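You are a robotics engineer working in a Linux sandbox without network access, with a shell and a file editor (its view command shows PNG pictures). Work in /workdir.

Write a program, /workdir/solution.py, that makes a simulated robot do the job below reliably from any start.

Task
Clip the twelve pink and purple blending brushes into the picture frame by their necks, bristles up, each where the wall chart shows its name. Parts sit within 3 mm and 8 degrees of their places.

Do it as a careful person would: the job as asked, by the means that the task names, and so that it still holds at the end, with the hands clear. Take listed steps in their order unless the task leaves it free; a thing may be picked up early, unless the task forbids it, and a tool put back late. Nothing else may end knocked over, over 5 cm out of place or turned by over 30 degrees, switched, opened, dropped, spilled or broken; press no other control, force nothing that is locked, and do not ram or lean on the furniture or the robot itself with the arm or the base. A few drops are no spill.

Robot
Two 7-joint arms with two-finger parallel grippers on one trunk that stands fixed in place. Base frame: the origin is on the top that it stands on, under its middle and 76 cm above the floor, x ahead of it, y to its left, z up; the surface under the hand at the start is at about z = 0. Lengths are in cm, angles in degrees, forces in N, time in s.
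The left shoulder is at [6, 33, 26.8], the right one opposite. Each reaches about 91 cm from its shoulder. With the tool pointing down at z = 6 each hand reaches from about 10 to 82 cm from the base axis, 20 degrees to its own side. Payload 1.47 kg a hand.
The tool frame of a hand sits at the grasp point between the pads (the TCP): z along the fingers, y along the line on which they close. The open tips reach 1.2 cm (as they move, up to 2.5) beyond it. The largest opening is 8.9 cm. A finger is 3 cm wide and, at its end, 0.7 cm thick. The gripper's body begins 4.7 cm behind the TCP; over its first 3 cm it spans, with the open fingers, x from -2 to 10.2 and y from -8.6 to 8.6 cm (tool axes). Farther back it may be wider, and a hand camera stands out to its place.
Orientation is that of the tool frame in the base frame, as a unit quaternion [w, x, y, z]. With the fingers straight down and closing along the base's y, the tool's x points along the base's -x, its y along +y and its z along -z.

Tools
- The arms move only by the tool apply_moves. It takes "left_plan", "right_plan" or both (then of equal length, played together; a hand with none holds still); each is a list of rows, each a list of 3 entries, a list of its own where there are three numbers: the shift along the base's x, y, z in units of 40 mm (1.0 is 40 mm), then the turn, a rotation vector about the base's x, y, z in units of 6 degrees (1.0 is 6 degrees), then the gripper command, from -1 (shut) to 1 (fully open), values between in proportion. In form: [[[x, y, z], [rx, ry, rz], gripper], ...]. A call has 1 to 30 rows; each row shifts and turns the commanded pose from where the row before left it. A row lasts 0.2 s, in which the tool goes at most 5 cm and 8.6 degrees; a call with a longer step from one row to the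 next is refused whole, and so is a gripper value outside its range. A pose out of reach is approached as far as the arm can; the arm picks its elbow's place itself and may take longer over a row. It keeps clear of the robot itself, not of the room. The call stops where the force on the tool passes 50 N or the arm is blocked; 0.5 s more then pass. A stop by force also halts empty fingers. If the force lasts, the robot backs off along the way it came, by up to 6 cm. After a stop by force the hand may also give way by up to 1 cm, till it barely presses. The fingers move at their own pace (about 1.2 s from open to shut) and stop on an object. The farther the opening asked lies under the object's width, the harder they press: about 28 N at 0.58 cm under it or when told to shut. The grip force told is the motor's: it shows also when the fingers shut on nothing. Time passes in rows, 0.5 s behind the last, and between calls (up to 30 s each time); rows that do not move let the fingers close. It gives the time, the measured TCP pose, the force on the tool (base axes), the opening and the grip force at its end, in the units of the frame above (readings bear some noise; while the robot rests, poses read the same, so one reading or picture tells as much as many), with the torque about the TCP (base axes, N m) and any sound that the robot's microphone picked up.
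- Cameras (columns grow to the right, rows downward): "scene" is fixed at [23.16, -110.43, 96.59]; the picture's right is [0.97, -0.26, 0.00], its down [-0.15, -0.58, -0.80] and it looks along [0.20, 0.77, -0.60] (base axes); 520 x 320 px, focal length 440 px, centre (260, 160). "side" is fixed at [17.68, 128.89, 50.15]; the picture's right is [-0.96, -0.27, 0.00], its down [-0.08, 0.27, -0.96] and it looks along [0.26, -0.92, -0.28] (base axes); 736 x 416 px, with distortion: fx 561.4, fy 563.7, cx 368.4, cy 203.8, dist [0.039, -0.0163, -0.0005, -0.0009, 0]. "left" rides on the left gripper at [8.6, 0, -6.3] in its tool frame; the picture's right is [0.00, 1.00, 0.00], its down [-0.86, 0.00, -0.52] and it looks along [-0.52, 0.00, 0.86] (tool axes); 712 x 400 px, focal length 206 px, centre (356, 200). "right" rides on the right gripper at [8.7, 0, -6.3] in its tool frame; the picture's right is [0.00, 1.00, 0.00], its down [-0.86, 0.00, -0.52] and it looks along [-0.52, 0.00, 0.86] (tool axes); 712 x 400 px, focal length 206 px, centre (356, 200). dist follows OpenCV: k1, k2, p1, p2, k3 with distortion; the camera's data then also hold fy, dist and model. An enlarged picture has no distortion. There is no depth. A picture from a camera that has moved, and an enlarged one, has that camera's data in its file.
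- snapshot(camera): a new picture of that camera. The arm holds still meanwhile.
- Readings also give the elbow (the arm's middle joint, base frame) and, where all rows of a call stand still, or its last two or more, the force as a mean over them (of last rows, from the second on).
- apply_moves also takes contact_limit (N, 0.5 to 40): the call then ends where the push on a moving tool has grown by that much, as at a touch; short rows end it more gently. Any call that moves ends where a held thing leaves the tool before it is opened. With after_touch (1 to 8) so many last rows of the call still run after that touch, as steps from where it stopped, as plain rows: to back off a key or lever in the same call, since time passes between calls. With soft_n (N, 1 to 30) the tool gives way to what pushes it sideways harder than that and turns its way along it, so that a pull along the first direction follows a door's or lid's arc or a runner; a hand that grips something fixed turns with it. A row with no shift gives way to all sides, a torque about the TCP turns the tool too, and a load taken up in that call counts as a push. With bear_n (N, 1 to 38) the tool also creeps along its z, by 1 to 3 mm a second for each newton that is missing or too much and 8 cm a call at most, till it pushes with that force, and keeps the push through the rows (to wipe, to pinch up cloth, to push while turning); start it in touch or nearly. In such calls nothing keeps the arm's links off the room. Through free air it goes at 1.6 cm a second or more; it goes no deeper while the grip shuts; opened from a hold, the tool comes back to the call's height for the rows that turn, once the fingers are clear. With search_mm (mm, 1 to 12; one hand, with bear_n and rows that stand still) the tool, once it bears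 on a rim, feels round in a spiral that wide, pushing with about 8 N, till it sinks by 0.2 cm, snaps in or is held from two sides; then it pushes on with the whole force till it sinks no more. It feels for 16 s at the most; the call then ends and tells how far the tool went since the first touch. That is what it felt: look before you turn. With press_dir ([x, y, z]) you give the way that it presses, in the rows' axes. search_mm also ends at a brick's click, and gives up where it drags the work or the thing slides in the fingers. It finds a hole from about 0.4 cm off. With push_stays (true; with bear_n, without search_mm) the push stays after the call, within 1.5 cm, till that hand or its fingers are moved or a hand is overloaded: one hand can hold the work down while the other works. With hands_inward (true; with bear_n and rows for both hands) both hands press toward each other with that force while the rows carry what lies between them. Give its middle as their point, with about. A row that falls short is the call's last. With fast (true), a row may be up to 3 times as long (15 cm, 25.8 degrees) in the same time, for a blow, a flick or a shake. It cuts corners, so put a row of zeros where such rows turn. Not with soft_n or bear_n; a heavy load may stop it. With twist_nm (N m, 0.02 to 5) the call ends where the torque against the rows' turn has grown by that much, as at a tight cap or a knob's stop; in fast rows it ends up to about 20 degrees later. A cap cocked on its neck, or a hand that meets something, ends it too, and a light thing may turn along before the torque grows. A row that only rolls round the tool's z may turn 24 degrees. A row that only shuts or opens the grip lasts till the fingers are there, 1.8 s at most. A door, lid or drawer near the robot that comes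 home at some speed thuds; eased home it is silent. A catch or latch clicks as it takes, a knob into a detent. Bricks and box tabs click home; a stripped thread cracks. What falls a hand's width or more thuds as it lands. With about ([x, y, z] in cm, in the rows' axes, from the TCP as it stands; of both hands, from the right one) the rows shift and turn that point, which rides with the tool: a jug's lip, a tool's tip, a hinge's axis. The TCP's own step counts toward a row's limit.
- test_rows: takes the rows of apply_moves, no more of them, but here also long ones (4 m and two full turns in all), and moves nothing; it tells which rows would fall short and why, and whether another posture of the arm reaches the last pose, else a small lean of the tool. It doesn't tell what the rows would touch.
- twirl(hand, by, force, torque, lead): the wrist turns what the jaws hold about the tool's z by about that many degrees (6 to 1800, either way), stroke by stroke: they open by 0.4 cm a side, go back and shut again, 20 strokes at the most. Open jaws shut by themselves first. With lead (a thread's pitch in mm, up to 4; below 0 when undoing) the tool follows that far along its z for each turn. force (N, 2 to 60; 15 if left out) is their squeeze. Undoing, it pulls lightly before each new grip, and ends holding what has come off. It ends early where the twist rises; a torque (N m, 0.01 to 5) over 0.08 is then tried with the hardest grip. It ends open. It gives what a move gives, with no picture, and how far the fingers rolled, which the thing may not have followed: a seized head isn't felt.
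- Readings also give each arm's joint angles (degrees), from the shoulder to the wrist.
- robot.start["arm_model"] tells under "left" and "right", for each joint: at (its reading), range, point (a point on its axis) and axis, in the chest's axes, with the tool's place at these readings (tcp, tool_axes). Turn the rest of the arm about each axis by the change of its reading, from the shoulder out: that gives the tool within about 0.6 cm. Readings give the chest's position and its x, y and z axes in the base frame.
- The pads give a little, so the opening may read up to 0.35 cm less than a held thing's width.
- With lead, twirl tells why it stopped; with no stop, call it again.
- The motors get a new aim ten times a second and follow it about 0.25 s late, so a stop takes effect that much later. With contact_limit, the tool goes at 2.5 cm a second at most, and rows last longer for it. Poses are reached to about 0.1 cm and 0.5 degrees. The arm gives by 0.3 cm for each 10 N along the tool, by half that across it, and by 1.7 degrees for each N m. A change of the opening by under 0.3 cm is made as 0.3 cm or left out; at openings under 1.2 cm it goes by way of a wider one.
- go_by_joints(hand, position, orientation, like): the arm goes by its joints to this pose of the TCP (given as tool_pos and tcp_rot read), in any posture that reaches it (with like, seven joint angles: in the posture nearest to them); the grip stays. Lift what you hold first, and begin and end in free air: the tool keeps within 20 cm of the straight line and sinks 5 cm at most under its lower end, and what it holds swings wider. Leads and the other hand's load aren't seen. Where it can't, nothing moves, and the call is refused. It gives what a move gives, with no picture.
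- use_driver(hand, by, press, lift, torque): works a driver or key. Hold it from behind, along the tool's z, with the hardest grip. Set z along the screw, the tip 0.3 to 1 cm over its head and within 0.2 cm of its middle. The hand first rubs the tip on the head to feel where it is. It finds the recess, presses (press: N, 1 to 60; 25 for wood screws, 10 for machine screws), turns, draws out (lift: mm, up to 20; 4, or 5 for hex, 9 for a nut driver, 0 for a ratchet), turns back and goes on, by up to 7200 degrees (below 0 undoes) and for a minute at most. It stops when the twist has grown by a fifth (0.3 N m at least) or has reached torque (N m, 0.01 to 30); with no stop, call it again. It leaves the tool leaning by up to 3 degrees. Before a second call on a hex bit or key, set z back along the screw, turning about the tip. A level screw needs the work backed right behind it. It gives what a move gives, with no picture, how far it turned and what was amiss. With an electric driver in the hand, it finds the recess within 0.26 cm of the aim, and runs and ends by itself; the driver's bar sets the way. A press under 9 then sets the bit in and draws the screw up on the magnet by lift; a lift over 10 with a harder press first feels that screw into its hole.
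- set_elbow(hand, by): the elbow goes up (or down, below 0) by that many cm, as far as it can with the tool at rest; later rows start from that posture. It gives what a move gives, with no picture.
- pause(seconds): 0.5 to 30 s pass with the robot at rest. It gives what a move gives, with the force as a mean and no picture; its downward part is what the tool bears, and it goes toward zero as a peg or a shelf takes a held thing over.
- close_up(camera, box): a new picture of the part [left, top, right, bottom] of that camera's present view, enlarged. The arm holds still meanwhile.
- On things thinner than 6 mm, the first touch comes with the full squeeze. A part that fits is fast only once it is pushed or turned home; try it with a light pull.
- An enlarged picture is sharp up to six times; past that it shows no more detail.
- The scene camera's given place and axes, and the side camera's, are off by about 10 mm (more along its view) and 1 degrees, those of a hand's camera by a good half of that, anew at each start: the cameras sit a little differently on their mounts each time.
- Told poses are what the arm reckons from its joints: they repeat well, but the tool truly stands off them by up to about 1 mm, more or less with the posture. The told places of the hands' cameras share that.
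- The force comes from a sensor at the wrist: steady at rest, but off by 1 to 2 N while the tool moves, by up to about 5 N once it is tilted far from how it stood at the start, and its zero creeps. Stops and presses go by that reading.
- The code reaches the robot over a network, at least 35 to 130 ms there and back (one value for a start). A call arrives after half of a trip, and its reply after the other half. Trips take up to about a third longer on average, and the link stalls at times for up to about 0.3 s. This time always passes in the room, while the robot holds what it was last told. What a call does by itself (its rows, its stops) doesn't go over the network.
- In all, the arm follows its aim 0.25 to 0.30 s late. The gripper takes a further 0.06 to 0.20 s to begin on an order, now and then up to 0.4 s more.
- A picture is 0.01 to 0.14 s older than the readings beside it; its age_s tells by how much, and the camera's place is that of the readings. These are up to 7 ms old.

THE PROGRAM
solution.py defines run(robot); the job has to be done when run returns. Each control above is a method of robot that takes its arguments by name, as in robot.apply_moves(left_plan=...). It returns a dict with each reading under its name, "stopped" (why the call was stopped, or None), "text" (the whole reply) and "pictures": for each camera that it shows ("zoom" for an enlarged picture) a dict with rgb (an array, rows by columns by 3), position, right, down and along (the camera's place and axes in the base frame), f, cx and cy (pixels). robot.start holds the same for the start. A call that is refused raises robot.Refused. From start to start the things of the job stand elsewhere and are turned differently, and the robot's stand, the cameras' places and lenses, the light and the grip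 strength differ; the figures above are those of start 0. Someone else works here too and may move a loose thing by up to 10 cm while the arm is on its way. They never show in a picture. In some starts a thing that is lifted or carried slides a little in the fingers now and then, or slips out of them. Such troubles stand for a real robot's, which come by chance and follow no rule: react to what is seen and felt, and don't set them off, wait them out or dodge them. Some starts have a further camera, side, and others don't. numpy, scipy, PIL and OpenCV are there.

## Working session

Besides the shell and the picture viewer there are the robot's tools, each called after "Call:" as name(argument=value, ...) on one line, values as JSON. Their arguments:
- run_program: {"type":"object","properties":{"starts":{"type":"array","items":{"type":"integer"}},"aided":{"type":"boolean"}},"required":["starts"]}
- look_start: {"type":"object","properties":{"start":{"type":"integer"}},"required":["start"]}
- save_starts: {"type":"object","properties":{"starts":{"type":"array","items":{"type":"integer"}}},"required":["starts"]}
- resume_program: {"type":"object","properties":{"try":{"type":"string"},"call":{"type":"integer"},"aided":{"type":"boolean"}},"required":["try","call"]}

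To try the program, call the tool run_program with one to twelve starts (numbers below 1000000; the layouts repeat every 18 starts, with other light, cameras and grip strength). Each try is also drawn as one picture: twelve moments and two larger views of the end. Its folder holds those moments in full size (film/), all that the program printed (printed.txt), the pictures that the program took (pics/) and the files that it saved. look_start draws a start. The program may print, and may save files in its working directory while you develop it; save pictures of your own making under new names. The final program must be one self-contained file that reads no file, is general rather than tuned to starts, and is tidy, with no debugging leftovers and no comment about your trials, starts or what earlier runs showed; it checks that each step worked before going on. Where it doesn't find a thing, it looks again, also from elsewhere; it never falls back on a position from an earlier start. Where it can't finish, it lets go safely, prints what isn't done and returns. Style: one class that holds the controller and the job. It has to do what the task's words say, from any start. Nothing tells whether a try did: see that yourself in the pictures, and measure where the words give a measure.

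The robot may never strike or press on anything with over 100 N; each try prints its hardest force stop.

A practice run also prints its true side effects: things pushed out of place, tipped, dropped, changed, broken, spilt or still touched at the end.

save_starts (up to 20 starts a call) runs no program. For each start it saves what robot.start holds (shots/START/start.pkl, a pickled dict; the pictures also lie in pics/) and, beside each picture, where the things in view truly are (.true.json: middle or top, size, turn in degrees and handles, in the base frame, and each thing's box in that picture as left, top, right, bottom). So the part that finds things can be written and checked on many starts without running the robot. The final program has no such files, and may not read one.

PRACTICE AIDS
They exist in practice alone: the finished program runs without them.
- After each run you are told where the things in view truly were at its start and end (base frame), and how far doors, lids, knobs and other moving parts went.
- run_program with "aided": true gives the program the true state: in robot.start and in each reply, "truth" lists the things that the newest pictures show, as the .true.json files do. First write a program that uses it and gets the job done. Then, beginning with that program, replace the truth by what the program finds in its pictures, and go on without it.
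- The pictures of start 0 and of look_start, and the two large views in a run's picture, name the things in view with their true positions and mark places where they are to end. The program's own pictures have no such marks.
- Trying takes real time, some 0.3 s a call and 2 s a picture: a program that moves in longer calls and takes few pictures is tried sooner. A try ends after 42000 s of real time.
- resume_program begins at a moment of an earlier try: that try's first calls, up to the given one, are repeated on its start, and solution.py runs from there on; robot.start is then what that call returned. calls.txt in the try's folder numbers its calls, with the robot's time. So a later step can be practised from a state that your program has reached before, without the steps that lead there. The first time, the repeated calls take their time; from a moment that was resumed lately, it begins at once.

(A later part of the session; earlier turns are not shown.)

```bash
cd /workdir; ls; cat tmp/probe.py; wc -l src/*
```

```text
base.txt
build.py
cal1.py
det1.py
det2.py
dev_base.py
dv.py
ed.py
geo.py
lg.sh
mkresume.py
mod1.py
mont.py
pics
runs
shots
show.py
solution.py
src
src_v1
src_v2
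src_v3
src_v4
src_v5
src_v6
src_v7
st.py
start0
t1.py
t10.py
t11.py
t12.py
t13.py
t14.py
t15.py
t16.py
t17.py
t18.py
t19.py
t2.py
t20.py
t21.py
t22.py
t23.py
t24.py
t25.py
t26.py
t27.py
t28.py
t29.py
t3.py
t30.py
t31.py
t32.py
t33.py
t34.py
t35.py
t36.py
t37.py
t38.py
t4.py
t5.py
t6.py
t7.py
t8.py
t9.py
tmp
tv.py

def run(robot):
    s = Dev(robot)
    s.mount['left'] = np.array([-0.09,  0.56, -0.74, -0.57,  0.49, -0.07]); s.frame = np.array([44.9, 3.95, 0.9, 0.15, 0, 0])
    def shot(xs, ys, x=10.8):
        v = s.close_up('left', to_base(s.frame, corners(xs, ys, [0])))
        sc = [s.clip_near(v, compose(s.frame, np.array([x, y, 0, 0, 0, 0])), 0.5)[1] for y in (10.25, 5.8, 1.4, -3.2, -6.7, -10.35) if ys[0] < y < ys[1]]
        print(len(s.views) - 1, xs, ys, round(v.f), v.rgb.mean().round(), (v.rgb.min(-1) > 250).mean().round(2), np.round(sc, 2))
    shot([7.8, 13.8], [-11.5, 11.5]); shot([7.8, 13.8], [-11.5, 11.5]); shot([9, 12.6], [-11.5, 0]); shot([9, 12.6], [0, 11.5])
    shot([9, 12.6], [8.5, 12]); shot([9, 12.6], [4, 7.5]); shot([9, 12.6], [-12, -8.5]); shot([0, 12.6], [0, 11.5])
    s.move('left', np.array([49, 4, 9, 180, 0, 0.]))
    shot([7.8, 13.8], [-11.5, 11.5]); shot([7.8, 13.8], [-5, 5])
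    s.dump()
    raise SystemExit('probe only')
   231 src/1_head.py
   164 src/2_control.py
   331 src/3_vision.py
   199 src/4_reading.py
   186 src/5_job.py
   498 src/6_handling.py
   141 src/dev_tail.py
     0 src/trace.txt
  1750 total
```

```bash
cd /workdir; cat src/1_head.py src/2_control.py
```

```text
"""Clips twelve labelled blending brushes into a picture frame, in the order of the wall chart.

Lengths are in cm and angles in degrees. A pose is [x, y, z, yaw, pitch, roll]. A brush's own x runs
along its middle line toward its head, its z the way of its bristles. A clip's own y runs from its
mouth to its back. A tool with no pitch or roll points straight down, with its camera behind it.
"""
from itertools import product
from types import SimpleNamespace

import cv2
import numpy as np
from scipy.interpolate import PchipInterpolator
from scipy.optimize import least_squares, linear_sum_assignment
from scipy.spatial.transform import Rotation

SIDE = {'left': 1, 'right': -1}
OTHER = {'left': 'right', 'right': 'left'}
DOWN = np.diag([-1.0, 1.0, -1.0])
WIDE_OPEN = 8.88
FINGER_TIP = 2.5          # how far nearly shut fingers reach past the TCP
FINGER_THICKNESS = 0.75
TIP_HEIGHT = 0.14         # height of the fingertips above what a brush lies on when it is taken
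OVER_RIM = 1.15           # how much higher they stay on an upright head, so that they clear the frame's rim
PICTURE = np.array([712, 400])
CAMERA_PLACE = np.array([8.65, 0, -6.3])
CAMERA_AXES = np.array([[0, 1, 0], [-0.856, 0, -0.517], [-0.517, 0, 0.856]]).T
CRUISE = 12.0             # heights of the TCP for an empty hand, for carrying and for a change of posture
CARRY = 8.8
HIGH = 21.0
SPAN = 62.0               # how far from its shoulder a hand works with ease
MEETING = (42.0, 20.0)    # how far ahead and how high the hands meet to pass a brush
VIEWING = (5.5, 3.5)      # how far the tool is drawn back and shifted from a grasp to see a brush steeply
LETTER = 16               # height in pixels at which lettering is compared

# Sections of handle and neck: place along the brush, half width, half thickness, height of the middle.
HANDLE = np.array([
    [-7.46, 0.00, 0.00, 0.10], [-7.38, 0.29, 0.13, 0.09], [-7.14, 0.47, 0.24, 0.07], [-6.48, 0.70, 0.38, 0.03],
    [-5.44, 0.87, 0.53, 0.01], [-4.19, 0.95, 0.59, 0.00], [-2.94, 0.92, 0.58, 0.00], [-1.94, 0.79, 0.50, 0.00],
    [-0.94, 0.61, 0.40, 0.00], [0.06, 0.44, 0.31, 0.00], [1.26, 0.33, 0.25, 0.00], [2.46, 0.28, 0.24, 0.00],
    [3.60, 0.30, 0.25, 0.00]])
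# Sections of the head: height, half length, half width.
HEAD = np.array([
    [-0.58, 0.00, 0.00], [-0.53, 0.85, 0.55], [-0.32, 1.48, 0.92], [-0.02, 1.73, 1.13], [0.19, 1.84, 1.17],
    [0.42, 1.79, 1.15], [0.65, 1.68, 1.12], [1.26, 1.72, 1.18], [1.62, 1.42, 0.98], [1.86, 0.00, 0.00]])
HEAD_MIDDLE = 5.62
BRUSH_AXIS = 0.58         # height of a lying brush's middle line
NECK = 3.13               # the place along the brush that sits in the clip
GRIP = -3.7               # the place along the brush where it is held for clipping

# How far a fit may move a brush that lies level, one that may tip in the fingers, and one that may lie in any way.
LEVEL = np.array([1, 1, 0, 10, 0, 0])
IN_FINGERS = np.array([0.5, 0.1, 0.3, 2, 5, 0])
FREE = np.array([1, 1, 1, 10, 10, 20])

# Grasps: the place along the brush, and the yaw and pitch of the tool against it.
CLIPPING_GRASPS = [(GRIP, 180, 0), (GRIP - 0.5, 180, 0), (GRIP + 0.4, 180, 0)]
NUDGING_GRASPS = [(-1.5, 180, 0), (HEAD_MIDDLE, 0, 0)]
OTHER_GRASPS = list(product([1.0, 1.8, 0.0, -1.5, -4.4, -6.0, HEAD_MIDDLE], [180, 0], [0, 20, -20, 35, 50]))

# Poses of the left hand for calibrating its camera, mirrored for the right one: x, y, z, yaw, pitch.
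SURVEY = [(32, 28, 22, 180, 31), (30, 28, 20, 180, 0), (28, 26, 16, 180, -25), (28, 26, 12, 180, 15),
          (32, 28, 16, 110, 0), (36, 26, 18, -105, 10)]

FRAME_INSIDE = (30.6, 25.0)
CLIP_ROWS = [(10.8, 20.65), (-4.5, 19.12)]    # each row's place in the frame, and its length from clip to clip
BACKING = 0.9             # height of the frame's backing
RIM = 2.0                 # height of the frame's rim
RIM_WIDTH = 6.5
# The line of a clip's tongue from its lip to its back: place across the clip, height above the backing.
TONGUE = np.array([[-0.88, 0.79], [-0.7, 0.69], [-0.45, 0.74], [-0.1, 0.86], [0.45, 0.9], [0.62, 0.87]])
MOUTH = -1.65             # where the neck comes down, across from the middle of a clip's plate
UNDER_LIP = -0.95         # where it has passed the tip of the lip
SEAT = 0.17               # where the neck sits in the clip
ON_TONGUE = 0.64          # how much higher the neck lies on top of the tongue than under it
HOLD_DOWN = 18            # newtons with which the frame is held
CAUGHT = 2.2              # newtons of weight that are more than a brush and less than a side of the frame


def require(condition, trouble):
    if not condition:
        raise RuntimeError(trouble)


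def without(things, *these):
    return [thing for thing in things if not any(thing is this for this in these)]


def wrap(angle):
    return (angle + 180) % 360 - 180


def difference(pose, other):
    return np.r_[pose[:3] - other[:3], wrap(pose[3:] - other[3:])]


def same_place(pose, other):
    return (np.abs(difference(pose, other)[[0, 1, 3]]) < [0.8, 0.8, 6]).all()


def turn(angles):
    return Rotation.from_euler('ZYX', angles, degrees=True).as_matrix()


def pose_of(position, matrix):
    return np.r_[position, Rotation.from_matrix(matrix).as_euler('ZYX', degrees=True)]


def to_base(pose, points):
    return np.asarray(points, float) @ turn(pose[3:]).T + pose[:3]


def to_local(pose, points):
    return (np.asarray(points, float) - pose[:3]) @ turn(pose[3:])


def compose(pose, relative):
    """The pose that `relative`, given in the axes of `pose`, has in the base frame."""
    return pose_of(to_base(pose, relative[:3]), turn(pose[3:]) @ turn(relative[3:]))


def invert(pose):
    return pose_of(to_local(pose, [0, 0, 0]), turn(pose[3:]).T)


def about(pivot, angles):
    """The change of a pose that turns it about one of its own points."""
    return np.r_[pivot - turn(angles) @ pivot, angles]


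def unrolled(pose):
    return np.r_[pose[:5], 0]


def varied(pose, along, across, up, yaw, pitch):
    """A pose under all combinations of these shifts and turns."""
    changes = np.array(list(product(along, across, up, yaw, pitch, [0])), float)
    return np.c_[to_base(unrolled(pose), changes[:, :3]), pose[3:] + changes[:, 3:]]


def raised(pose, height):
    return np.r_[pose[:2], height, pose[3:]]


def backed(tool, distance, ahead=0.0):
    """A tool's pose drawn back along its fingers, and shifted away from its camera's side."""
    return np.r_[to_base(tool, [ahead, 0, distance]), tool[3:]]


def grid(xs, ys, z):
    """Points of a level plane, with rows along x and columns along y."""
    return np.stack(np.broadcast_arrays(np.asarray(xs, float)[:, None], np.asarray(ys, float)[None], z), -1)


def corners(xs, ys, zs):
    return np.array(list(product(xs, ys, zs)), float)


def unit(vectors):
    return vectors / np.maximum(np.linalg.norm(vectors, axis=-1, keepdims=True), 1e-9)


def half_width(along):
    head = 1.17 * np.sqrt(np.maximum(1 - ((along - HEAD_MIDDLE) / 1.85) ** 2, 0))
    return np.maximum(np.interp(along, HANDLE[:, 0], HANDLE[:, 1], 0, 0), head)


def rim_height(points):
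    """The height of the frame above its backing at these points, which are given in its axes."""
    out = (np.abs(points[..., :2]) - np.array(FRAME_INSIDE) / 2).max(-1)
    return np.interp(out, [-0.05, 0, 1.75], [0, 0.28, RIM - BACKING])


def around(pose, length=7.9, width=1.6):
    """The corners of a box that holds a brush at this pose."""
    return to_base(pose, corners([-length, length], [-width, width], [-0.6, 1.9]))


def off_line(pose, points):
    """How far points are from the middle line of a brush at this pose, as seen from above."""
    x, y, _ = np.moveaxis(to_local(np.r_[pose[:4], 0, 0], points), -1, 0)
    return np.hypot(np.maximum(np.abs(x) - 6.5, 0), y)


def loose_brush(pose, quality, colour, tumbled=False):
    """What is known of a brush: how it lies, how well it is seen, how its label reads, and which grasps failed."""
    return SimpleNamespace(pose=pose, quality=quality, colour=colour, tumbled=tumbled, reading=None, failed=[])


def brush_surface():
    """Points, normals and edges of a mesh of the brush in its own axes."""
    ring = np.linspace(0, 2 * np.pi, 32, endpoint=False)
    cos, sin = np.cos(ring), np.sin(ring)
    a = PchipInterpolator(np.arange(len(HANDLE)), HANDLE)(np.linspace(0.1, len(HANDLE) - 1, 60)).T[..., None]
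    b = PchipInterpolator(np.arange(len(HEAD)), HEAD)(np.linspace(0.1, len(HEAD) - 1.1, 19)).T[..., None]
    parts = [np.stack(np.broadcast_arrays(a[0], a[1] * cos, a[3] + a[2] * sin), -1),
             np.stack(np.broadcast_arrays(HEAD_MIDDLE + b[1] * cos, b[2] * sin, b[0]), -1)]
    points = np.vstack(parts)
    normals = np.vstack([np.cross(np.roll(p, -1, 1) - np.roll(p, 1, 1), np.gradient(p, axis=0)) for p in parts])
    index = np.arange(points.size // 3).reshape(-1, len(ring))
    rings = np.delete(index[:-1], len(parts[0]) - 1, 0).ravel()
    edges = np.r_[np.c_[index.ravel(), np.roll(index, -1, 1).ravel()], np.c_[rings, rings + len(ring)]]
    return points.reshape(-1, 3), unit(normals).reshape(-1, 3), edges


def clip_edges():
    """Points on the edges of a clip's tongue and plate in its own axes, and the directions of these edges."""
    arc, across = np.radians(np.linspace(15, 165, 9)), np.linspace(*TONGUE[[0, -1], 0], 16)
    lines = [np.c_[0.32 * np.cos(arc), TONGUE[0] + np.sin(arc)[:, None] * [-0.2, 0.19]],
             np.linspace([-0.27, 0.87, 0.63], [0.27, 0.87, 0.63], 6)]
    for side in (1, -1):
        lines += [np.c_[np.full(16, 0.32 * side), across, np.interp(across, *TONGUE.T)],
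                  np.linspace([1.2 * side, -0.65, 0.18], [1.2 * side, 0.65, 0.18], 12)]
        lines += [np.linspace([0.5 * side, y, 0.18], [1.08 * side, y, 0.18], 5) for y in (-0.77, 0.77)]
    return np.vstack(lines), unit(np.vstack([np.gradient(line, axis=0) for line in lines]))


def frame_edge(depths):
    """Points at these distances outside the frame's inner edge, in its axes: one row for each distance."""
    share = np.linspace(-1, 1, 100)
    edge = np.r_[share + 1j, share - 1j, 1j * share + 1, 1j * share - 1]
    edge = edge.real * FRAME_INSIDE[0] / 2 + 1j * edge.imag * FRAME_INSIDE[1] / 2
    ring = edge + np.array(depths)[:, None] * np.repeat([1j, -1j, 1, -1], 100)
    return np.dstack([ring.real, ring.imag, np.zeros(ring.shape)])


SURFACE, NORMALS, EDGES = brush_surface()
CLIP_POINTS, CLIP_DIRECTIONS = clip_edges()
CELL = 0.2                # the map of the table: its step and its points
TABLE = grid(np.arange(5, 80, CELL), np.arange(-65, 65, CELL), 1.2)


class BrushRack:
    """The controller of both arms and the job that they do."""

    def __init__(self, robot):
        self.robot = robot
        self.now = dict(robot.start)
        self.grip = {hand: WIDE_OPEN for hand in SIDE}
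        self.mount = {hand: np.zeros(6) for hand in SIDE}
        self.unloaded = {hand: 0.0 for hand in SIDE}      # the upward force that each hand reads when empty
        self.names = []           # the name that the chart shows for each clip
        self.frame = None         # pose of the frame's inside
        self.clips = []           # poses of the clips in the frame's axes, in the chart's order
        self.free = None          # map of the distance to the nearest thing on the table
        self.brushes = []         # the brushes that lie loose
        self.legible = 1.0        # the likeness to a name that a label has when it gives that name
        self.clipped = set()      # the clips whose brushes sit in them
        self.last_seen = []       # the brush for each clip as it was last seen or held
        self.carried = None       # the brush in hand
        self.holder = None        # the hand that holds the frame down, and the row that it holds it for

    # ---------------------------------------------------------------- moving

    def call(self, name, **arguments):
        """Calls one of the robot's tools, keeps the readings, and makes sure that a carried brush is still there."""
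        reply = getattr(self.robot, name)(**arguments)
        self.now.update(reply)
        brush = self.carried
        if brush:
            brush.pose = compose(self.pose(brush.hand), brush.held)
            if 'left the tool' in str(reply['stopped']) or self.now[brush.hand + '_opening'] < 0.25:
                self.carried = None
                raise RuntimeError('the brush slipped out of the fingers')
        return reply

    def pose(self, hand):
        w, x, y, z = self.now[hand + '_tcp_rot']
        return pose_of(self.now[hand + '_tool_pos'], Rotation.from_quat([x, y, z, w]).as_matrix() @ DOWN)

    def row(self, hand, shift=(0, 0, 0), spin=(0, 0, 0)):
        return [[float(v) / 4 for v in shift], [float(v) / 6 for v in spin], 2 * self.grip[hand] / WIDE_OPEN - 1]

    def rows(self, hand, poses, stride, swing):
        """Rows that lead through these poses in steps of at most `stride` cm and `swing` degrees."""
        rows, here = [], self.pose(hand)
        for goal in poses:
            change = difference(goal, here)
            count = int(np.ceil(max(np.linalg.norm(change[:3]) / stride, np.abs(change[3:]).sum() / swing) - 0.01))
            for _ in range(count):
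                after = here + change / count
                spin = Rotation.from_matrix(turn(after[3:]) @ turn(here[3:]).T).as_rotvec(degrees=True)
                rows.append(self.row(hand, after[:3] - here[:3], spin))
                here = after
        return rows or [self.row(hand)]

    def move(self, hand, *poses, stride=4.0, **options):
        """Goes through these poses. False if the hand was stopped or fell short."""
        rows = self.rows(hand, poses, stride, 8.0)
        for first in range(0, len(rows), 30):
            if self.call('apply_moves', **{hand + '_plan': rows[first:first + 30]}, **options)['stopped']:
                return False
        miss = np.abs(difference(poses[-1], self.pose(hand)))
        return miss[:3].max() < 0.6 and miss[3:].max() < 3

    def reaches(self, hand, *poses):
        return 'fall short' not in self.robot.test_rows(**{hand + '_plan': self.rows(hand, poses, 25, 45)})['text']

    def set_grip(self, hand, opening):
        self.grip[hand] = float(np.clip(opening, 0, WIDE_OPEN))
        self.call('apply_moves', **{hand + '_plan': [self.row(hand)]})
        return self.now[hand + '_opening']

    def rise(self, hand, height):
        """Goes up to a height; near its shoulder the hand may have to move ahead for that."""
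        for ahead in (0, 0, 3, 6):
            pose = self.pose(hand)
            if pose[2] < height - 1.4:
                self.move(hand, raised(pose, height) + [ahead, 0, 0, 0, 0, 0], stride=2.5)
        return self.pose(hand)[2] > height - 1.4

    def shoulder(self, hand):
        return np.array(self.robot.start['arm_model'][hand]['point'][0][:2])

    def bearing(self, hand, place):
        x, y = place[:2] - self.shoulder(hand)
        return np.degrees(np.arctan2(y, x))

    def joint_sense(self, hand):
        return np.sign(self.robot.start['arm_model'][hand]['axis'][0][2])

    def route(self, hand, goal, height):
        """Poses that lead up to `height`, across and down to the goal, turning the way that the wrist allows."""
        start, end = (raised(pose, max(pose[2], height)) for pose in (self.pose(hand), goal))
        change, sense = difference(end, start), self.joint_sense(hand)
        wrist = self.now[hand + '_joint angles'][6] + sense * (
            self.bearing(hand, end) - self.bearing(hand, start) - change[3])
        if abs(wrist) > 185:
            change[3] += 360 * sense * np.sign(wrist)
        across = np.array([start, start + change / 2, end])
        if abs(change[3]) > 60:       # a wide turn needs room between the hand and its shoulder
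            out = across[:, :2] - self.shoulder(hand)
            across[:, :2] += unit(out) * np.maximum(27 - np.linalg.norm(out, axis=1, keepdims=True), 0)
        return [start, *across, end, goal]

    def raise_elbow(self, hand, height):
        """Brings up an elbow that has swung to the side. Close to its shoulder the hand has to move out for that."""
        for distance in (0, 32):
            pose = self.pose(hand)
            if abs(self.now[hand + '_joint angles'][4]) > 40 and (np.abs(pose[4:]) < [40, 5]).all():
                above, out = raised(pose, max(pose[2], height)), pose[:2] - self.shoulder(hand)
                if np.linalg.norm(out) < distance:
                    self.move(hand, above, np.r_[self.shoulder(hand) + distance * unit(out), above[2:]])
                self.attempt('Raising the elbow', self.call, 'set_elbow', hand=hand, by=20)

    def change_posture(self, hand, goal):
        """Goes by the joints to high above a pose, into the posture that has the elbow up and the wrist unflipped."""
        bearing, sense = self.bearing(hand, goal), self.joint_sense(hand)
        upright = [sense * bearing, -10, 0, 130, 0, 60, np.clip(wrap(sense * (bearing - goal[3]) - 180), -170, 170)]
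        x, y, z, w = Rotation.from_matrix(turn(goal[3:]) @ DOWN).as_quat().tolist()
        try:
            self.rise(hand, HIGH)
            self.call('go_by_joints', hand=hand, position=raised(goal, max(goal[2], HIGH))[:3].tolist(),
                      orientation=[w, x, y, z], like=[float(angle) for angle in upright])
        except self.robot.Refused:
            return False
        return True

    def travel(self, hand, goal, height=CRUISE):
        """Goes to a pose over the top of what lies on the table, if need be in another posture of the arm."""
        twist, bend = self.now[hand + '_joint angles'][4:6]
        if abs(twist) > 100 and bend < 0 and not self.carried:
            self.change_posture(hand, goal)
        self.raise_elbow(hand, height)
        route = self.route(hand, goal, height)
        if self.reaches(hand, *route):
            return self.move(hand, *route)
        return self.change_posture(hand, goal) and self.reaches(hand, goal) and self.move(hand, goal)

    def park(self, hand):
        """Takes an empty hand out of the other's way."""
        self.release_frame(hand)
        place = np.r_[self.shoulder(hand) + [27, 14 * SIDE[hand]], HIGH]
        if np.linalg.norm(self.pose(hand)[:3] - place) > 2:
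            self.travel(hand, np.r_[place, self.bearing(hand, place) + 180, 0, 0])

    def make_room(self, hand, place):
        """Frees this hand for work at a place, and takes the other one away if it is near."""
        self.release_frame(hand)
        other = OTHER[hand]
        if SIDE[other] * (self.pose(other)[1] - place[1]) < (22 if self.holder else 30):
            self.park(other)

    def go_above(self, hand, place, height):
        """Brings a hand's camera to about this far above a place. False if it can't get there."""
        self.make_room(hand, place)
        self.grip[hand] = WIDE_OPEN
        bearing, distance = self.bearing(hand, place), np.linalg.norm(place[:2] - self.shoulder(hand))
        reach = np.clip(distance, 31, 62)
        angles = [bearing + 180, 15 - np.degrees(np.arctan2(reach - distance, height)), 0]
        camera = np.r_[self.shoulder(hand), height] + turn([bearing, 0, 0]) @ [reach, 0, 0]
        return self.travel(hand, np.r_[camera - turn(angles) @ DOWN @ CAMERA_PLACE, angles])

    def look_at(self, hand, place, height):
        return self.snapshot(hand) if self.go_above(hand, place, height) else None
```

```bash
cd /workdir; cat src/3_vision.py
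```

```text
    # ---------------------------------------------------------------- pictures

    def view_of(self, hand, picture):
        """A picture with its camera's data and the state of its hand."""
        view = SimpleNamespace(
            rgb=np.ascontiguousarray(picture['rgb']), f=picture['f'], centre=np.array([picture['cx'], picture['cy']]),
            position=np.array(picture['position']), axes=np.c_[picture['right'], picture['down'], picture['along']],
            tool=self.pose(hand), opening=self.now[hand + '_opening'], edges=None)
        return self.correct(view, self.mount[hand])

    @staticmethod
    def correct(view, mount):
        """Allows for how the camera sits on its mount."""
        view.position = view.position + view.axes @ mount[:3]
        view.axes = view.axes @ Rotation.from_rotvec(mount[3:], degrees=True).as_matrix()
        return view

    def snapshot(self, hand):
        return self.view_of(hand, self.call('snapshot', camera=hand)['pictures'][hand])

    def close_up(self, hand, points):
        """An enlarged picture that takes in these points."""
        tool = self.pose(hand)
        camera = SimpleNamespace(position=to_base(tool, DOWN @ CAMERA_PLACE), axes=turn(tool[3:]) @ DOWN @ CAMERA_AXES,
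                                 f=206, centre=PICTURE / 2)
        pixels = self.project(self.correct(camera, self.mount[hand]), points)
        low = np.clip(pixels.min(0) - 3, 0, PICTURE - 40)
        high = np.clip(pixels.max(0) + 3, low + 40, PICTURE)
        box = [int(value) for value in np.r_[low, high]]
        return self.view_of(hand, self.call('close_up', camera=hand, box=box)['pictures']['zoom'])

    @staticmethod
    def project(view, points):
        local = (points - view.position) @ view.axes
        return view.centre + view.f * local[..., :2] / np.maximum(local[..., 2:], 0.01)

    @staticmethod
    def pick(image, pixels):
        pixels = pixels.astype(np.float32)
        return cv2.remap(image, pixels[..., 0], pixels[..., 1], cv2.INTER_LINEAR, borderMode=cv2.BORDER_REPLICATE)

    def sample(self, view, points):
        """The colours that a view shows at a two-dimensional array of points."""
        return self.pick(view.rgb.astype(np.float32), self.project(view, points))

    def visible(self, view, points, margin=0.0):
        """Which points lie within the picture and not behind the gripper."""
        pixels = self.project(view, points)
        inside = ((pixels > 2) & (pixels < np.array(view.rgb.shape[1::-1]) - 3)).all(-1)
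        eye = to_local(view.tool, view.position)
        ray = to_local(view.tool, points) - eye
        ahead = np.maximum(ray[..., 0], 1e-3)
        near = (-1.5 - eye[0]) / ahead
        height, across = eye[2] + near * ray[..., 2], np.abs(eye[1] + near * ray[..., 1])
        tip = np.interp(view.opening, [2.5, 5, WIDE_OPEN], [FINGER_TIP, 2.25, 1.2]) + margin
        far = np.minimum(np.minimum((1.5 - eye[0]) / ahead, (eye[2] + tip) / np.maximum(-ray[..., 2], 1e-3)), 1)
        between = np.abs(eye[1] + far * ray[..., 1]) < view.opening / 2 - margin
        beside = across > view.opening / 2 + 1.3 + 1.2 * (height + tip) + margin
        return inside & ((near > 1) | (height < -tip) | ((between | beside) & (height < 3.2)))

    @staticmethod
    def tints(image, blur):
        """Logarithms of the colours, with hue weighed above brightness so that shadows count for little."""
        logs = np.log(cv2.GaussianBlur(image.astype(np.float32), (0, 0), blur) + 12)
        grey = logs.mean(-1, keepdims=True)
        return 0.58 * grey + 1.6 * (logs - grey)

    def edge_field(self, image, blur, faint):
        """Thin edges as complex numbers of up to unit size, whose angle is twice that of their normal."""
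        tints = self.tints(image, blur)
        field = (((cv2.Sobel(tints, -1, 1, 0) + 1j * cv2.Sobel(tints, -1, 0, 1)) / 8) ** 2).sum(-1)
        size, angle = np.abs(field).astype(np.float32), np.angle(field) / 2
        pixels = np.dstack(np.indices(size.shape)[::-1])
        step = np.dstack([np.cos(angle), np.sin(angle)])
        crest = (size >= self.pick(size, pixels + step)) & (size >= self.pick(size, pixels - step))
        field = crest * field / (size + faint ** 2)
        return np.dstack([field.real, field.imag]).astype(np.float32)

    # ---------------------------------------------------------------- camera mounts

    def features(self, view):
        """Keypoints of the table in a view: their places, their rays in the camera's axes, their descriptors."""
        height, scale = view.position[2] - 1, 9
        span = np.arange(-1.5 * height, 1.5 * height, 1 / scale)
        points = grid(view.position[0] + span, view.position[1] + span, 1.0)
        mask = self.visible(view, points, 0.5) & (np.linalg.norm(points - view.position, axis=-1) < 1.9 * height)
        grey = self.sample(view, points).mean(-1).astype(np.uint8)
        sift = cv2.SIFT_create(1200, contrastThreshold=0.02, enable_precise_upscale=True)
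        keys, descriptors = sift.detectAndCompute(grey, mask.astype(np.uint8))
        if len(keys) < 2:
            return None
        places = points[0, 0] + np.array([[key.pt[1], key.pt[0], 0] for key in keys]) / scale
        return places, unit((places - view.position) @ view.axes), descriptors

    def solve_mount(self, views):
        """The shift and turn of the camera that make the rays of matching keypoints meet; None if too few do."""
        features = [self.features(view) for view in views]
        pairs = []
        for i, j in product(range(len(views)), repeat=2):
            if j < i and features[i] and features[j] and np.linalg.norm(views[i].position - views[j].position) > 3:
                (places, rays, a), (others, other_rays, b) = features[i], features[j]
                unlike = (a ** 2).sum(1)[:, None] + (b ** 2).sum(1) - 2 * a @ b.T
                unlike[np.linalg.norm(places[:, None] - others, axis=-1) > 5] = 1e6
                best, (first, second) = unlike.argmin(1), np.sort(unlike, 1)[:, :2].T
                mutual = unlike.argmin(0)[best] == np.arange(len(best))
                pairs += [(i, j, rays[k], other_rays[best[k]])
                          for k in np.flatnonzero(mutual & (first < 0.56 * second) & (first < 260 ** 2))]
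        if len(pairs) < 100:
            return None
        i, j, rays, other_rays = map(np.array, zip(*pairs))
        axes, positions = np.array([view.axes for view in views]), np.array([view.position for view in views])

        def misses(mount):
            turned = axes @ Rotation.from_rotvec(mount[3:], degrees=True).as_matrix()
            places = positions + axes @ mount[:3]
            a, b = np.einsum('nij,nj->ni', turned[i], rays), np.einsum('nij,nj->ni', turned[j], other_rays)
            base = places[j] - places[i]
            spread = np.sqrt((np.cross(a, base) ** 2 + np.cross(b, base) ** 2).sum(1))
            return np.r_[206 * (np.cross(a, b) * base).sum(1) / spread, 0.5 * mount]

        mount = np.zeros(6)
        for pixels in (3, 1, 0.4):
            mount = least_squares(misses, mount, loss='cauchy', f_scale=pixels).x
        return mount if (np.abs(misses(mount)) < 1).sum() > max(100, len(pairs) / 2) else None

    # ---------------------------------------------------------------- finding brushes

    def outline(self, view, pose):
        """Points and normals, in the brush's axes, of the outline that a brush at this pose shows."""
        eye = to_local(pose, view.position)
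        facing = ((SURFACE - eye) * NORMALS).sum(1)
        a, b = EDGES[facing[EDGES[:, 0]] * facing[EDGES[:, 1]] < 0].T
        share = (facing[a] / (facing[a] - facing[b]))[:, None]
        points = SURFACE[a] + share * (SURFACE[b] - SURFACE[a])
        normals = NORMALS[a] + share * (NORMALS[b] - NORMALS[a])
        line = points[:, None] + unit(eye - points)[:, None] * np.arange(-2.4, 2.5, 0.4)[:, None]
        inside = (np.hypot((line[..., 0] - HEAD_MIDDLE) / 1.62, line[..., 1] / 1.04) < 1) & (
            np.abs(line[..., 2] - 0.72) < 0.75)
        keep = np.flatnonzero(~inside.any(1) & self.visible(view, to_base(pose, points), 0.04))
        keep = keep[np.unique(np.round(points[keep] / 0.16), axis=0, return_index=True)[1]]
        return points[keep], normals[keep]

    def edge_support(self, view, poses, points, normals, coarse):
        """For each of these poses, how well each outline point lies on an edge that runs its way."""
        if view.edges is None:
            scale = view.f / np.linalg.norm(poses[0, :3] - view.position)
            field = self.edge_field(view.rgb, max(0.9, 0.04 * scale), 0.3 / max(scale, 10))
            view.edges = [cv2.GaussianBlur(field, (0, 0), blur) * blur * 2.5
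                          for blur in (max(0.9, 0.05 * scale), max(1.1, 0.11 * scale))]
        turns = turn(poses[:, 3:]).transpose(0, 2, 1)
        found = self.pick(view.edges[coarse], self.project(view, points @ turns + poses[:, None, :3]))
        x, y = np.moveaxis(unit((normals @ turns @ view.axes)[..., :2]), -1, 0)
        return np.clip(found[..., 0] * (x * x - y * y) + found[..., 1] * 2 * x * y, -0.3, 1)

    def scan(self, views, pose, poses, ends=0.0, head=1.0):
        """Of these poses, which are much like `pose`, the one that the views support best, and that support.

        ends is the added weight of edges across the brush, and head the weight of its head.
        """
        score = np.zeros(len(poses))
        for view in views:
            points, normals = self.outline(view, pose)
            if len(points) > 80:
                weights = (1 + ends * np.abs(normals[:, 0])) * np.where(points[:, 0] > 3.5, head, 1)
                score += self.edge_support(view, poses, points, normals, True) @ weights / weights.sum()
        return poses[score.argmax()], score.max()

    def fit(self, views, pose, freedom):
        """Draws a brush's outline onto the edges in the views. Gives the pose and the share of it on edges.

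        freedom tells how far the pose may plausibly move: along, across, up, and in yaw, pitch and roll.
        """
        views = [view for view in views if len(self.outline(view, pose)[0]) > 80]
        tints = [self.tints(view.rgb, max(0.8, 0.025 * view.f / np.linalg.norm(pose[:3] - view.position)))
                 for view in views]
        if not views:
            return pose, 0.0
        moved, steps = np.zeros(6), np.linspace(-1, 1, 21)
        tuft = 0.4 if freedom[5] else 0.01       # tufts differ in size, so they count only for the roll
        for reach in (0.3, 0.22, 0.16, 0.12, 0.12):
            rows, offsets, weights = [], [], []
            for view, image in zip(views, tints):
                points, normals = self.outline(view, pose)
                if len(points) < 20:
                    return pose, 0.0
                line = to_base(pose, points[:, None] + normals[:, None] * (reach * steps)[:, None])
                shades = self.pick(image, self.project(view, line))
                slope = np.gradient(shades, axis=1) * 10 / reach
                strength = np.linalg.norm(slope, axis=-1)
                crest = (strength > np.roll(strength, 1, 1)) & (strength >= np.roll(strength, -1, 1))
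                inner = shades[:, np.maximum(np.arange(len(steps)) - round(0.7 / reach), 0)]
                on_label = (np.ptp(inner, axis=-1) < 0.5) & (inner.mean(-1) < shades.mean(-1).max(1)[:, None] - 0.25)
                unlikely = (on_label | (slope @ [0.5, -1, 0.5] > 0.2 * strength)) & (points[:, :1] < 3.7)
                merit = crest * strength / (strength + 1) * np.exp(-1.5 * steps ** 2) * (np.abs(steps) < 1)
                merit *= np.where(unlikely, 0.1, 1)
                on_tuft = points[:, 0] > np.where(points[:, 2] < 0.3, 5.0, 3.65)
                points, normals = np.array([points, normals]) @ turn([0, 0, pose[5]]).T
                rows.append(np.c_[normals, np.radians(np.cross(points, normals)[:, ::-1])])
                offsets.append(reach * steps[merit.argmax(1)])
                weights.append(np.minimum(merit.max(1), 0.4) * np.where(on_tuft, tuft, 1))
            rows, offsets, weights = np.vstack(rows), np.concatenate(offsets), np.concatenate(weights)
            change, stiffness = np.zeros(6), (0.1 / np.maximum(freedom, 1e-4)) ** 2
            for _ in range(4):
                weighted = rows.T * weights / (1 + ((offsets - rows @ change) / (0.35 * reach)) ** 2)
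                change = np.linalg.solve(weighted @ rows + np.diag(stiffness), weighted @ offsets - stiffness * moved)
            pose, moved = np.r_[to_base(unrolled(pose), change[:3]), pose[3:] + change[3:]], moved + change
        return pose, np.mean([self.quality(view, pose) for view in views])

    def quality(self, view, pose):
        """How well a brush at this pose lies on a view's edges, where its worst parts count most."""
        points, normals = self.outline(view, pose)
        if len(points) < 20:
            return 0.0
        support = self.edge_support(view, pose[None], points, normals, False)[0]
        left = np.cross(to_local(pose, view.position) - points, normals)[:, 0] > 0
        part = np.digitize(points[:, 0], [-6.7, -1, 3.65]) * 2 + (left & (points[:, 0] > -6.7))
        shares = np.array([support[part == k].mean() for k in range(8) if (part == k).sum() > 3])
        return float(np.exp(np.log(np.maximum(shares, 0.03)).mean()) * min(len(shares) / 6, 1))

    def fit_level(self, view, pose, reach=0.9):
        """Refines the place and yaw of a brush that may lie up to `reach` farther along."""
        poses = varied(pose, np.arange(-reach, reach + 0.1, 0.15), np.arange(-0.36, 0.4, 0.12), [0], range(-3, 4), [0])
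        return self.fit([view], self.scan([view], pose, poses, ends=1.5)[0], LEVEL)

    def colour(self, view, pose):
        """The colour of a brush's neck, as logarithms against what lies around it."""
        pose = unrolled(pose)
        neck = self.sample(view, to_base(pose, grid(np.linspace(-0.5, 2, 12), [-0.12, 0, 0.12], 0.0)))
        near = self.sample(view, to_base(pose, grid(np.arange(-12, 12.5), np.arange(-8, 8.5), 0.0))).reshape(-1, 3)
        low, high = np.percentile(near.sum(1), [55, 90])
        white = np.median(near[(near.sum(1) >= low) & (near.sum(1) <= high)], 0)
        return np.log(np.median(neck, (0, 1)) / white + 0.05)

    def handles_in(self, view, middle, radius, widths):
        """Level poses at which a view shows the outline of a coloured handle near `middle`, the clearest first.

        widths gives the handle's half width at each of its sections.
        """
        scale = 5
        span = np.arange(-radius - 8, radius + 8, 0.5 / scale)
        points = grid(middle[0] + span, middle[1] + span, 1.0)
        field = self.edge_field(self.sample(view, points), 1.0, 0.03) * self.visible(view, points, 0.2)[..., None]
        field = cv2.GaussianBlur(field, (0, 0), 1.1)[::2, ::2] * 2.76
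        along = np.r_[np.arange(-7.4, -6.9, 0.1), np.arange(-6.8, 3.5, 0.2)]
        width = np.interp(along, HANDLE[:, 0], widths)
        slope = np.gradient(width, along)
        edge, normals = np.r_[width + 1j * along, -width + 1j * along], np.r_[1 - 1j * slope, -1 - 1j * slope]
        weights = np.where(edge.imag > -0.5, 1.5, 1.0)
        best, heading = np.zeros(field.shape[:2], np.float32), np.zeros(field.shape[:2])
        for yaw in range(0, 360, 3):
            spin = np.exp(-1j * np.radians(yaw))
            cells = np.round(edge * spin * scale) + 8 * scale * (1 + 1j)
            kernel = np.zeros((16 * scale + 1,) * 2, np.complex64)
            np.add.at(kernel, (cells.imag.astype(int), cells.real.astype(int)),
                      (normals * spin / np.abs(normals)) ** 2 * weights / weights.sum())
            score = sum(cv2.filter2D(field[..., k], -1, part, borderType=cv2.BORDER_CONSTANT)
                        for k, part in enumerate((kernel.real, kernel.imag)))
            heading[score > best] = yaw
            best = np.maximum(best, score)
        peaks = np.argwhere((best == cv2.dilate(best, np.ones((5, 5), np.uint8))) & (best > 0.3))
        poses = []
        for i, j in sorted(peaks, key=lambda peak: -best[tuple(peak)])[:120]:
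            place = points[2 * i, 2 * j]
            pose = np.r_[self.on_ray(view, place, self.floor_at(place) + BRUSH_AXIS), heading[i, j], 0, 0]
            colours = (self.colour(view, beside) for beside in varied(pose, [0], [0, -0.4, 0.4], [0], [0], [0]))
            if np.abs(pose[:2] - middle[:2]).max() < radius and any(map(self.is_coloured, colours)):
                poses.append(pose)
        return poses

    @staticmethod
    def on_ray(view, point, height):
        """The point at this height that a view shows in the same place as `point`."""
        return view.position + (point - view.position) * (view.position[2] - height) / (view.position - point)[2]

    def distinct(self, brushes):
        """Of brushes that can't both be there, keeps the one that is seen better."""
        brushes = sorted(brushes, key=lambda brush: -brush.quality)
        return [b for k, b in enumerate(brushes) if not any(self.overlap(b.pose, a.pose) for a in brushes[:k])]

    def brushes_in(self, view, middle, radius):
        """The pink and purple brushes that a view shows lying flat within a square about `middle`."""
        found = []
        known = [np.r_[brush.pose[:2], self.floor_at(brush.pose[:3]) + BRUSH_AXIS, brush.pose[3], 0, 0]
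                 for brush in self.brushes if np.abs(brush.pose[:2] - middle[:2]).max() < radius]
        for pose in self.handles_in(view, middle, radius, HANDLE[:, 1]) + known:
            if not any(brush.quality > 0.5 and self.overlap(pose, brush.pose) for brush in found):
                pose, quality = self.fit_level(view, pose)
                colour = self.colour(view, pose)
                if quality > 0.3 and self.is_coloured(colour):
                    found.append(loose_brush(pose, quality, colour))
        return self.distinct(found)

    def find_height(self, views, view, pose):
        """Of the heights and slopes at which a handle looks like this in one view, the best in all, and its support."""
        ends, poses = to_base(pose, [[-5, 0, 0], [2, 0, 0]]), []
        for heights in product(np.arange(0.5, 4.6, 0.25), repeat=2):
            tail, neck = (self.on_ray(view, end, height) for end, height in zip(ends, heights))
            x, y, z = way = unit(neck - tail)
            poses.append(np.r_[(tail + neck) / 2 + 1.5 * way, np.degrees([np.arctan2(y, x), -np.arcsin(z)]), 45])
        return self.scan(views, np.r_[pose[:5], 45], np.array(poses), head=0.01)

    def tumbled_in(self, views, middle, radius):
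        """The pink and purple brushes that views from several sides show near `middle`, however they lie."""
        rough = [self.find_height(views, view, pose) for view in views
                 for pose in self.handles_in(view, middle, radius, HANDLE[:, 1:3].mean(1))[:30]]
        found = []
        for pose, _ in sorted(rough, key=lambda option: -option[1])[:40]:
            if any(brush.quality > 0.45 and self.overlap(pose, brush.pose) for brush in found):
                continue
            steps = np.array([-1, 0, 1])
            changes = np.arange(-1.2, 1.3, 0.2), 0.15 * steps, 0.25 * steps, 2 * steps, 3 * steps
            rolled = [np.r_[pose[:5], roll] for roll in range(-150, 181, 30)]
            rolled = sorted((self.scan(views, start, varied(start, *changes)) for start in rolled),
                            key=lambda option: -option[1])
            pose, quality = max((self.fit(views, start, FREE) for start, _ in rolled[:4]), key=lambda fit: fit[1])
            colour = np.median([self.colour(view, pose) for view in views], 0)
            if quality > 0.33 and self.is_coloured(colour):
                found.append(loose_brush(np.r_[pose[:3], wrap(pose[3:])], quality, colour, True))
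        return self.distinct(found)

    @staticmethod
    def is_coloured(colour):
        """Tells a brush's neck from the black frame, the labels and shadows."""
        return colour.max() > -0.25 or np.ptp(colour) > 0.4

    @staticmethod
    def overlap(pose, other):
        """Whether two poses would put brushes largely in the same room."""
        x, y, z = to_local(unrolled(other), to_base(pose, corners(np.linspace(-7, 7, 15), [0], [0]))).T
        return (np.hypot(y, z) < np.where(np.abs(x) < 7.45, half_width(x) + 0.45, 0)).mean() > 0.35
```

```bash
cd /workdir; cat src/5_job.py
```

```text
    # ---------------------------------------------------------------- getting to know the scene

    def read_chart(self):
        """Reads the twelve cells of the chart on the wall ahead."""
        for hand, x, y, z in (('right', 48, 2, 30), ('left', 48, 12, 30), ('right', 50, -8, 32), ('left', 42, 4, 34)):
            self.make_room(hand, np.array([x, y]))
            if not self.travel(hand, np.array([x, y, z, 0, -68, 0.0])):
                continue
            area = self.printed_area(self.snapshot(hand))
            cells = None if area is None else self.chart_cells(self.close_up(hand, area))
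            self.names = [self.name_in(cell) for cell in cells or []]
            if self.names and all(name is not None for name in self.names):
                return
        raise RuntimeError('the chart could not be read')

    def calibrate(self, hand):
        """Finds how a hand's camera sits on its mount, from views of its side of the table. Gives these views."""
        views, side = [], SIDE[hand]
        for shift in (0, -6, 6):
            self.make_room(hand, np.array([32, (28 + shift) * side]))
            for x, y, z, yaw, pitch in SURVEY:
                if self.travel(hand, np.array([x, (y + shift) * side, z, yaw * side, pitch, 0.0])):
                    views.append(self.snapshot(hand))
            mount = self.solve_mount(views)
            if mount is not None:
                self.mount[hand] = mount
                return [self.correct(view, mount) for view in views]
        raise RuntimeError(f'the {hand} camera could not be calibrated')

    def nearer_hand(self, place):
        return min(SIDE, key=lambda hand: np.linalg.norm(place[:2] - self.shoulder(hand)))

    def find_frame(self, hand):
        """Looks for the frame from above. Gives the view."""
        places = [np.array([46.0, y]) for y in (4, -8, 16)]
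        for place in places if self.frame is None else [self.frame] + places:
            view = self.look_at(hand, place, 38)
            frame = self.fit_frame(view, self.frame_in(view)) if view else None
            if frame is not None:
                self.frame = frame
                return view
        raise RuntimeError('the frame was not found')

    def find_row(self, hand, x, length):
        """Finds a row of six clips. Its length corrects the camera's height, which the calibration tells least well."""
        width = FRAME_INSIDE[1] / 2 - 1
        for (ahead, height), _ in product(((4, 18), (8, 20), (-3, 17), (2, 23)), range(2)):
            view = self.look_at(hand, to_base(self.frame, [x + ahead, 0, 0]), height)
            frame = self.fit_frame(view, self.frame) if view else None
            if frame is None:
                continue
            self.frame = frame
            row = self.clips_in(self.close_up(hand, to_base(frame, corners([x - 3, x + 3], [-width, width], [0]))), x)
            error = (1 - length / (row[0] - row[5])[1]) * (view.position[2] - BACKING) if len(row) == 6 else np.inf
            if abs(error) < 0.8:
                self.mount[hand][:3] -= error * view.axes[2]
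            if abs(error) < 0.08:
                return row
        raise RuntimeError('the clips were not found')

    def read_label(self, view, pose):
        """How well the label of a brush at this pose matches each cell of the chart."""
        label = self.lettering(view, pose)
        return np.array([self.likeness(label, name) for name in self.names])

    def name_of(self, brush):
        """The cell of the chart whose name a brush's label gives; None if it gives none clearly."""
        if brush.reading is None:
            return None
        second, best = np.sort(brush.reading)[-2:]
        return int(brush.reading.argmax()) if best > min(self.legible, max(second + 0.13, 0.55)) else None

    def named(self, index):
        """The loose brush whose label gives the name in this cell of the chart."""
        brushes = [brush for brush in self.brushes if self.name_of(brush) == index]
        return max(brushes, key=lambda brush: brush.reading[index], default=None)

    def seated_pose(self, index):
        return compose(compose(self.frame, self.clips[index]), np.array([-NECK, SEAT, BRUSH_AXIS, 0, 0, 0]))

    def note_brushes(self, view, place, radius):
        """Brings the list of loose brushes up to date with what a view shows about a place."""
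        def shown(pose):
            axis = to_base(pose, grid(np.linspace(-7.5, 7.5, 7), [-1, 1], 0))
            return np.abs(pose[:2] - place[:2]).max() < radius and self.visible(view, axis).all()

        found = [brush for brush in self.brushes_in(view, place, radius) if shown(brush.pose) and not any(
            self.overlap(brush.pose, self.seated_pose(index)) for index in self.clipped)]
        for old, new in product(self.brushes, found):
            if same_place(old.pose, new.pose):
                new.reading, new.failed = old.reading, old.failed
        self.brushes = found + [old for old in self.brushes if not shown(old.pose) and not any(
            self.overlap(old.pose, new.pose) for new in found)]

    def look_around(self, place, height, radius=14):
        """Looks for brushes that lie flat about a place, and reads the labels of those that are new."""
        hand = self.nearer_hand(place)
        view = self.look_at(hand, place, height)
        if view is None:
            return None
        frame = self.fit_frame(view, self.frame) if self.on_frame(place) else None
        self.frame = self.frame if frame is None else frame
        self.note_brushes(view, place, radius)
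        for brush in self.brushes:
            if brush.reading is None and np.abs(brush.pose[:2] - place[:2]).max() < radius:
                label = to_base(brush.pose, corners([-7.5, 0.5], [-1, 1], [0.4]))
                if self.visible(view, label).all():
                    brush.reading = self.read_label(self.close_up(hand, label), brush.pose)
        return view

    def prepare(self):
        self.read_chart()
        views = self.calibrate('right') + self.calibrate('left')
        views.append(self.find_frame('right'))
        nearer = self.nearer_hand(self.frame)
        self.clips = self.find_row(nearer, *CLIP_ROWS[0]) + self.find_row(OTHER[nearer], *CLIP_ROWS[1])
        for side, x in product(SIDE.values(), (-9, -25)):
            views.append(self.look_around(self.frame[:2] + [x, 31 * side], 28))
        self.free = self.room_in(self.top_view([view for view in views if view]))
        readings = [brush.reading for brush in self.brushes if brush.reading is not None]
        self.legible = max(0.84 * np.median(np.max(readings, 0)), 0.6) if readings else 0.64
        self.last_seen = [self.named(index) for index in range(len(self.clips))]

    # ---------------------------------------------------------------- looking for a brush

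    def follow(self, index, place, height):
        """Looks about a place for a clip's brush, and moves on till it lies flat in the middle of the view."""
        for _ in range(4):
            self.look_around(place, height)
            brush = self.named(index)
            if brush is None or (height < 25 and np.linalg.norm(brush.pose[:2] - place[:2]) < 3):
                return brush
            place, height = brush.pose, 22
        return None

    def examine(self, place, points, height, radius):
        """The brushes about a place, however they lie, from close-ups of these points from three sides."""
        hand, views = self.nearer_hand(place), []
        for offset in np.array([[2, 8, 0], [-6, 0, 0], [2, -8, 0]]) @ turn([self.bearing(hand, place), 0, 0]).T:
            if self.go_above(hand, place[:2] + offset[:2], height):
                views.append(self.close_up(hand, points))
        return self.tumbled_in(views, place, radius) if len(views) > 1 else []

    def lies_flat(self, pose):
        return abs(pose[2] - self.floor_at(pose[:3]) - BRUSH_AXIS) < 0.3 and abs(pose[4]) < 2 and abs(pose[5]) < 15

    def search(self, index, place):
        """Looks about a place for a clip's brush that may have tumbled, going by its colour if its label is hidden."""
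        def unlike(brush):
            change = brush.colour - self.last_seen[index].colour
            return np.linalg.norm(change - 0.6 * change.mean())

        def likely(brushes):
            others = [self.seated_pose(other) for other in self.clipped] + [
                brush.pose for brush in self.brushes if self.name_of(brush) not in (index, None)]
            brushes = [b for b in brushes if unlike(b) < 0.7 and not any(same_place(b.pose, pose) for pose in others)]
            return sorted(brushes, key=lambda brush: unlike(brush) - 2 * brush.quality)

        area = corners(place[0] + np.array([-15, 15]), place[1] + np.array([-15, 15]), [1])
        for rough in likely(self.examine(place, area, 24, 14))[:3]:
            for brush in likely(self.examine(rough.pose, around(rough.pose, 9.5, 4), 19, 3))[:1]:
                if self.lies_flat(brush.pose) or (self.at_clip(index, brush.pose) and abs(brush.pose[5]) < 30):
                    brush = self.follow(index, brush.pose, 22)
                if brush and brush.quality > 0.4:
                    same = [old for old in self.brushes if same_place(old.pose, brush.pose)]
                    brush.failed = [grasp for old in same for grasp in old.failed]
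                    self.brushes = without(self.brushes, *same) + [brush]
                    return brush
        return None

    def find(self, index, doubtful):
        """The brush that belongs in a clip, freshly seen, or None. If `doubtful`, it may no longer lie flat."""
        last = self.last_seen[index] = self.named(index) or self.last_seen[index]
        start = (last.pose if last else self.frame)[:2]
        brush = None if doubtful else self.follow(index, start, 22) or self.follow(index, start, 30)
        for other in self.brushes:
            if not brush and self.name_of(other) is None:
                other.reading = None
        places = corners([24, 38, 52], [-44, -22, 0, 22, 44], [0])[:, :2]
        for place in [start, *sorted(places, key=lambda place: np.linalg.norm(place - start))]:
            if not brush and last and np.linalg.norm(place - start) < 24:
                brush = self.search(index, place)
            brush = brush or self.follow(index, place, 30)
        self.last_seen[index] = brush or last
        return brush
```

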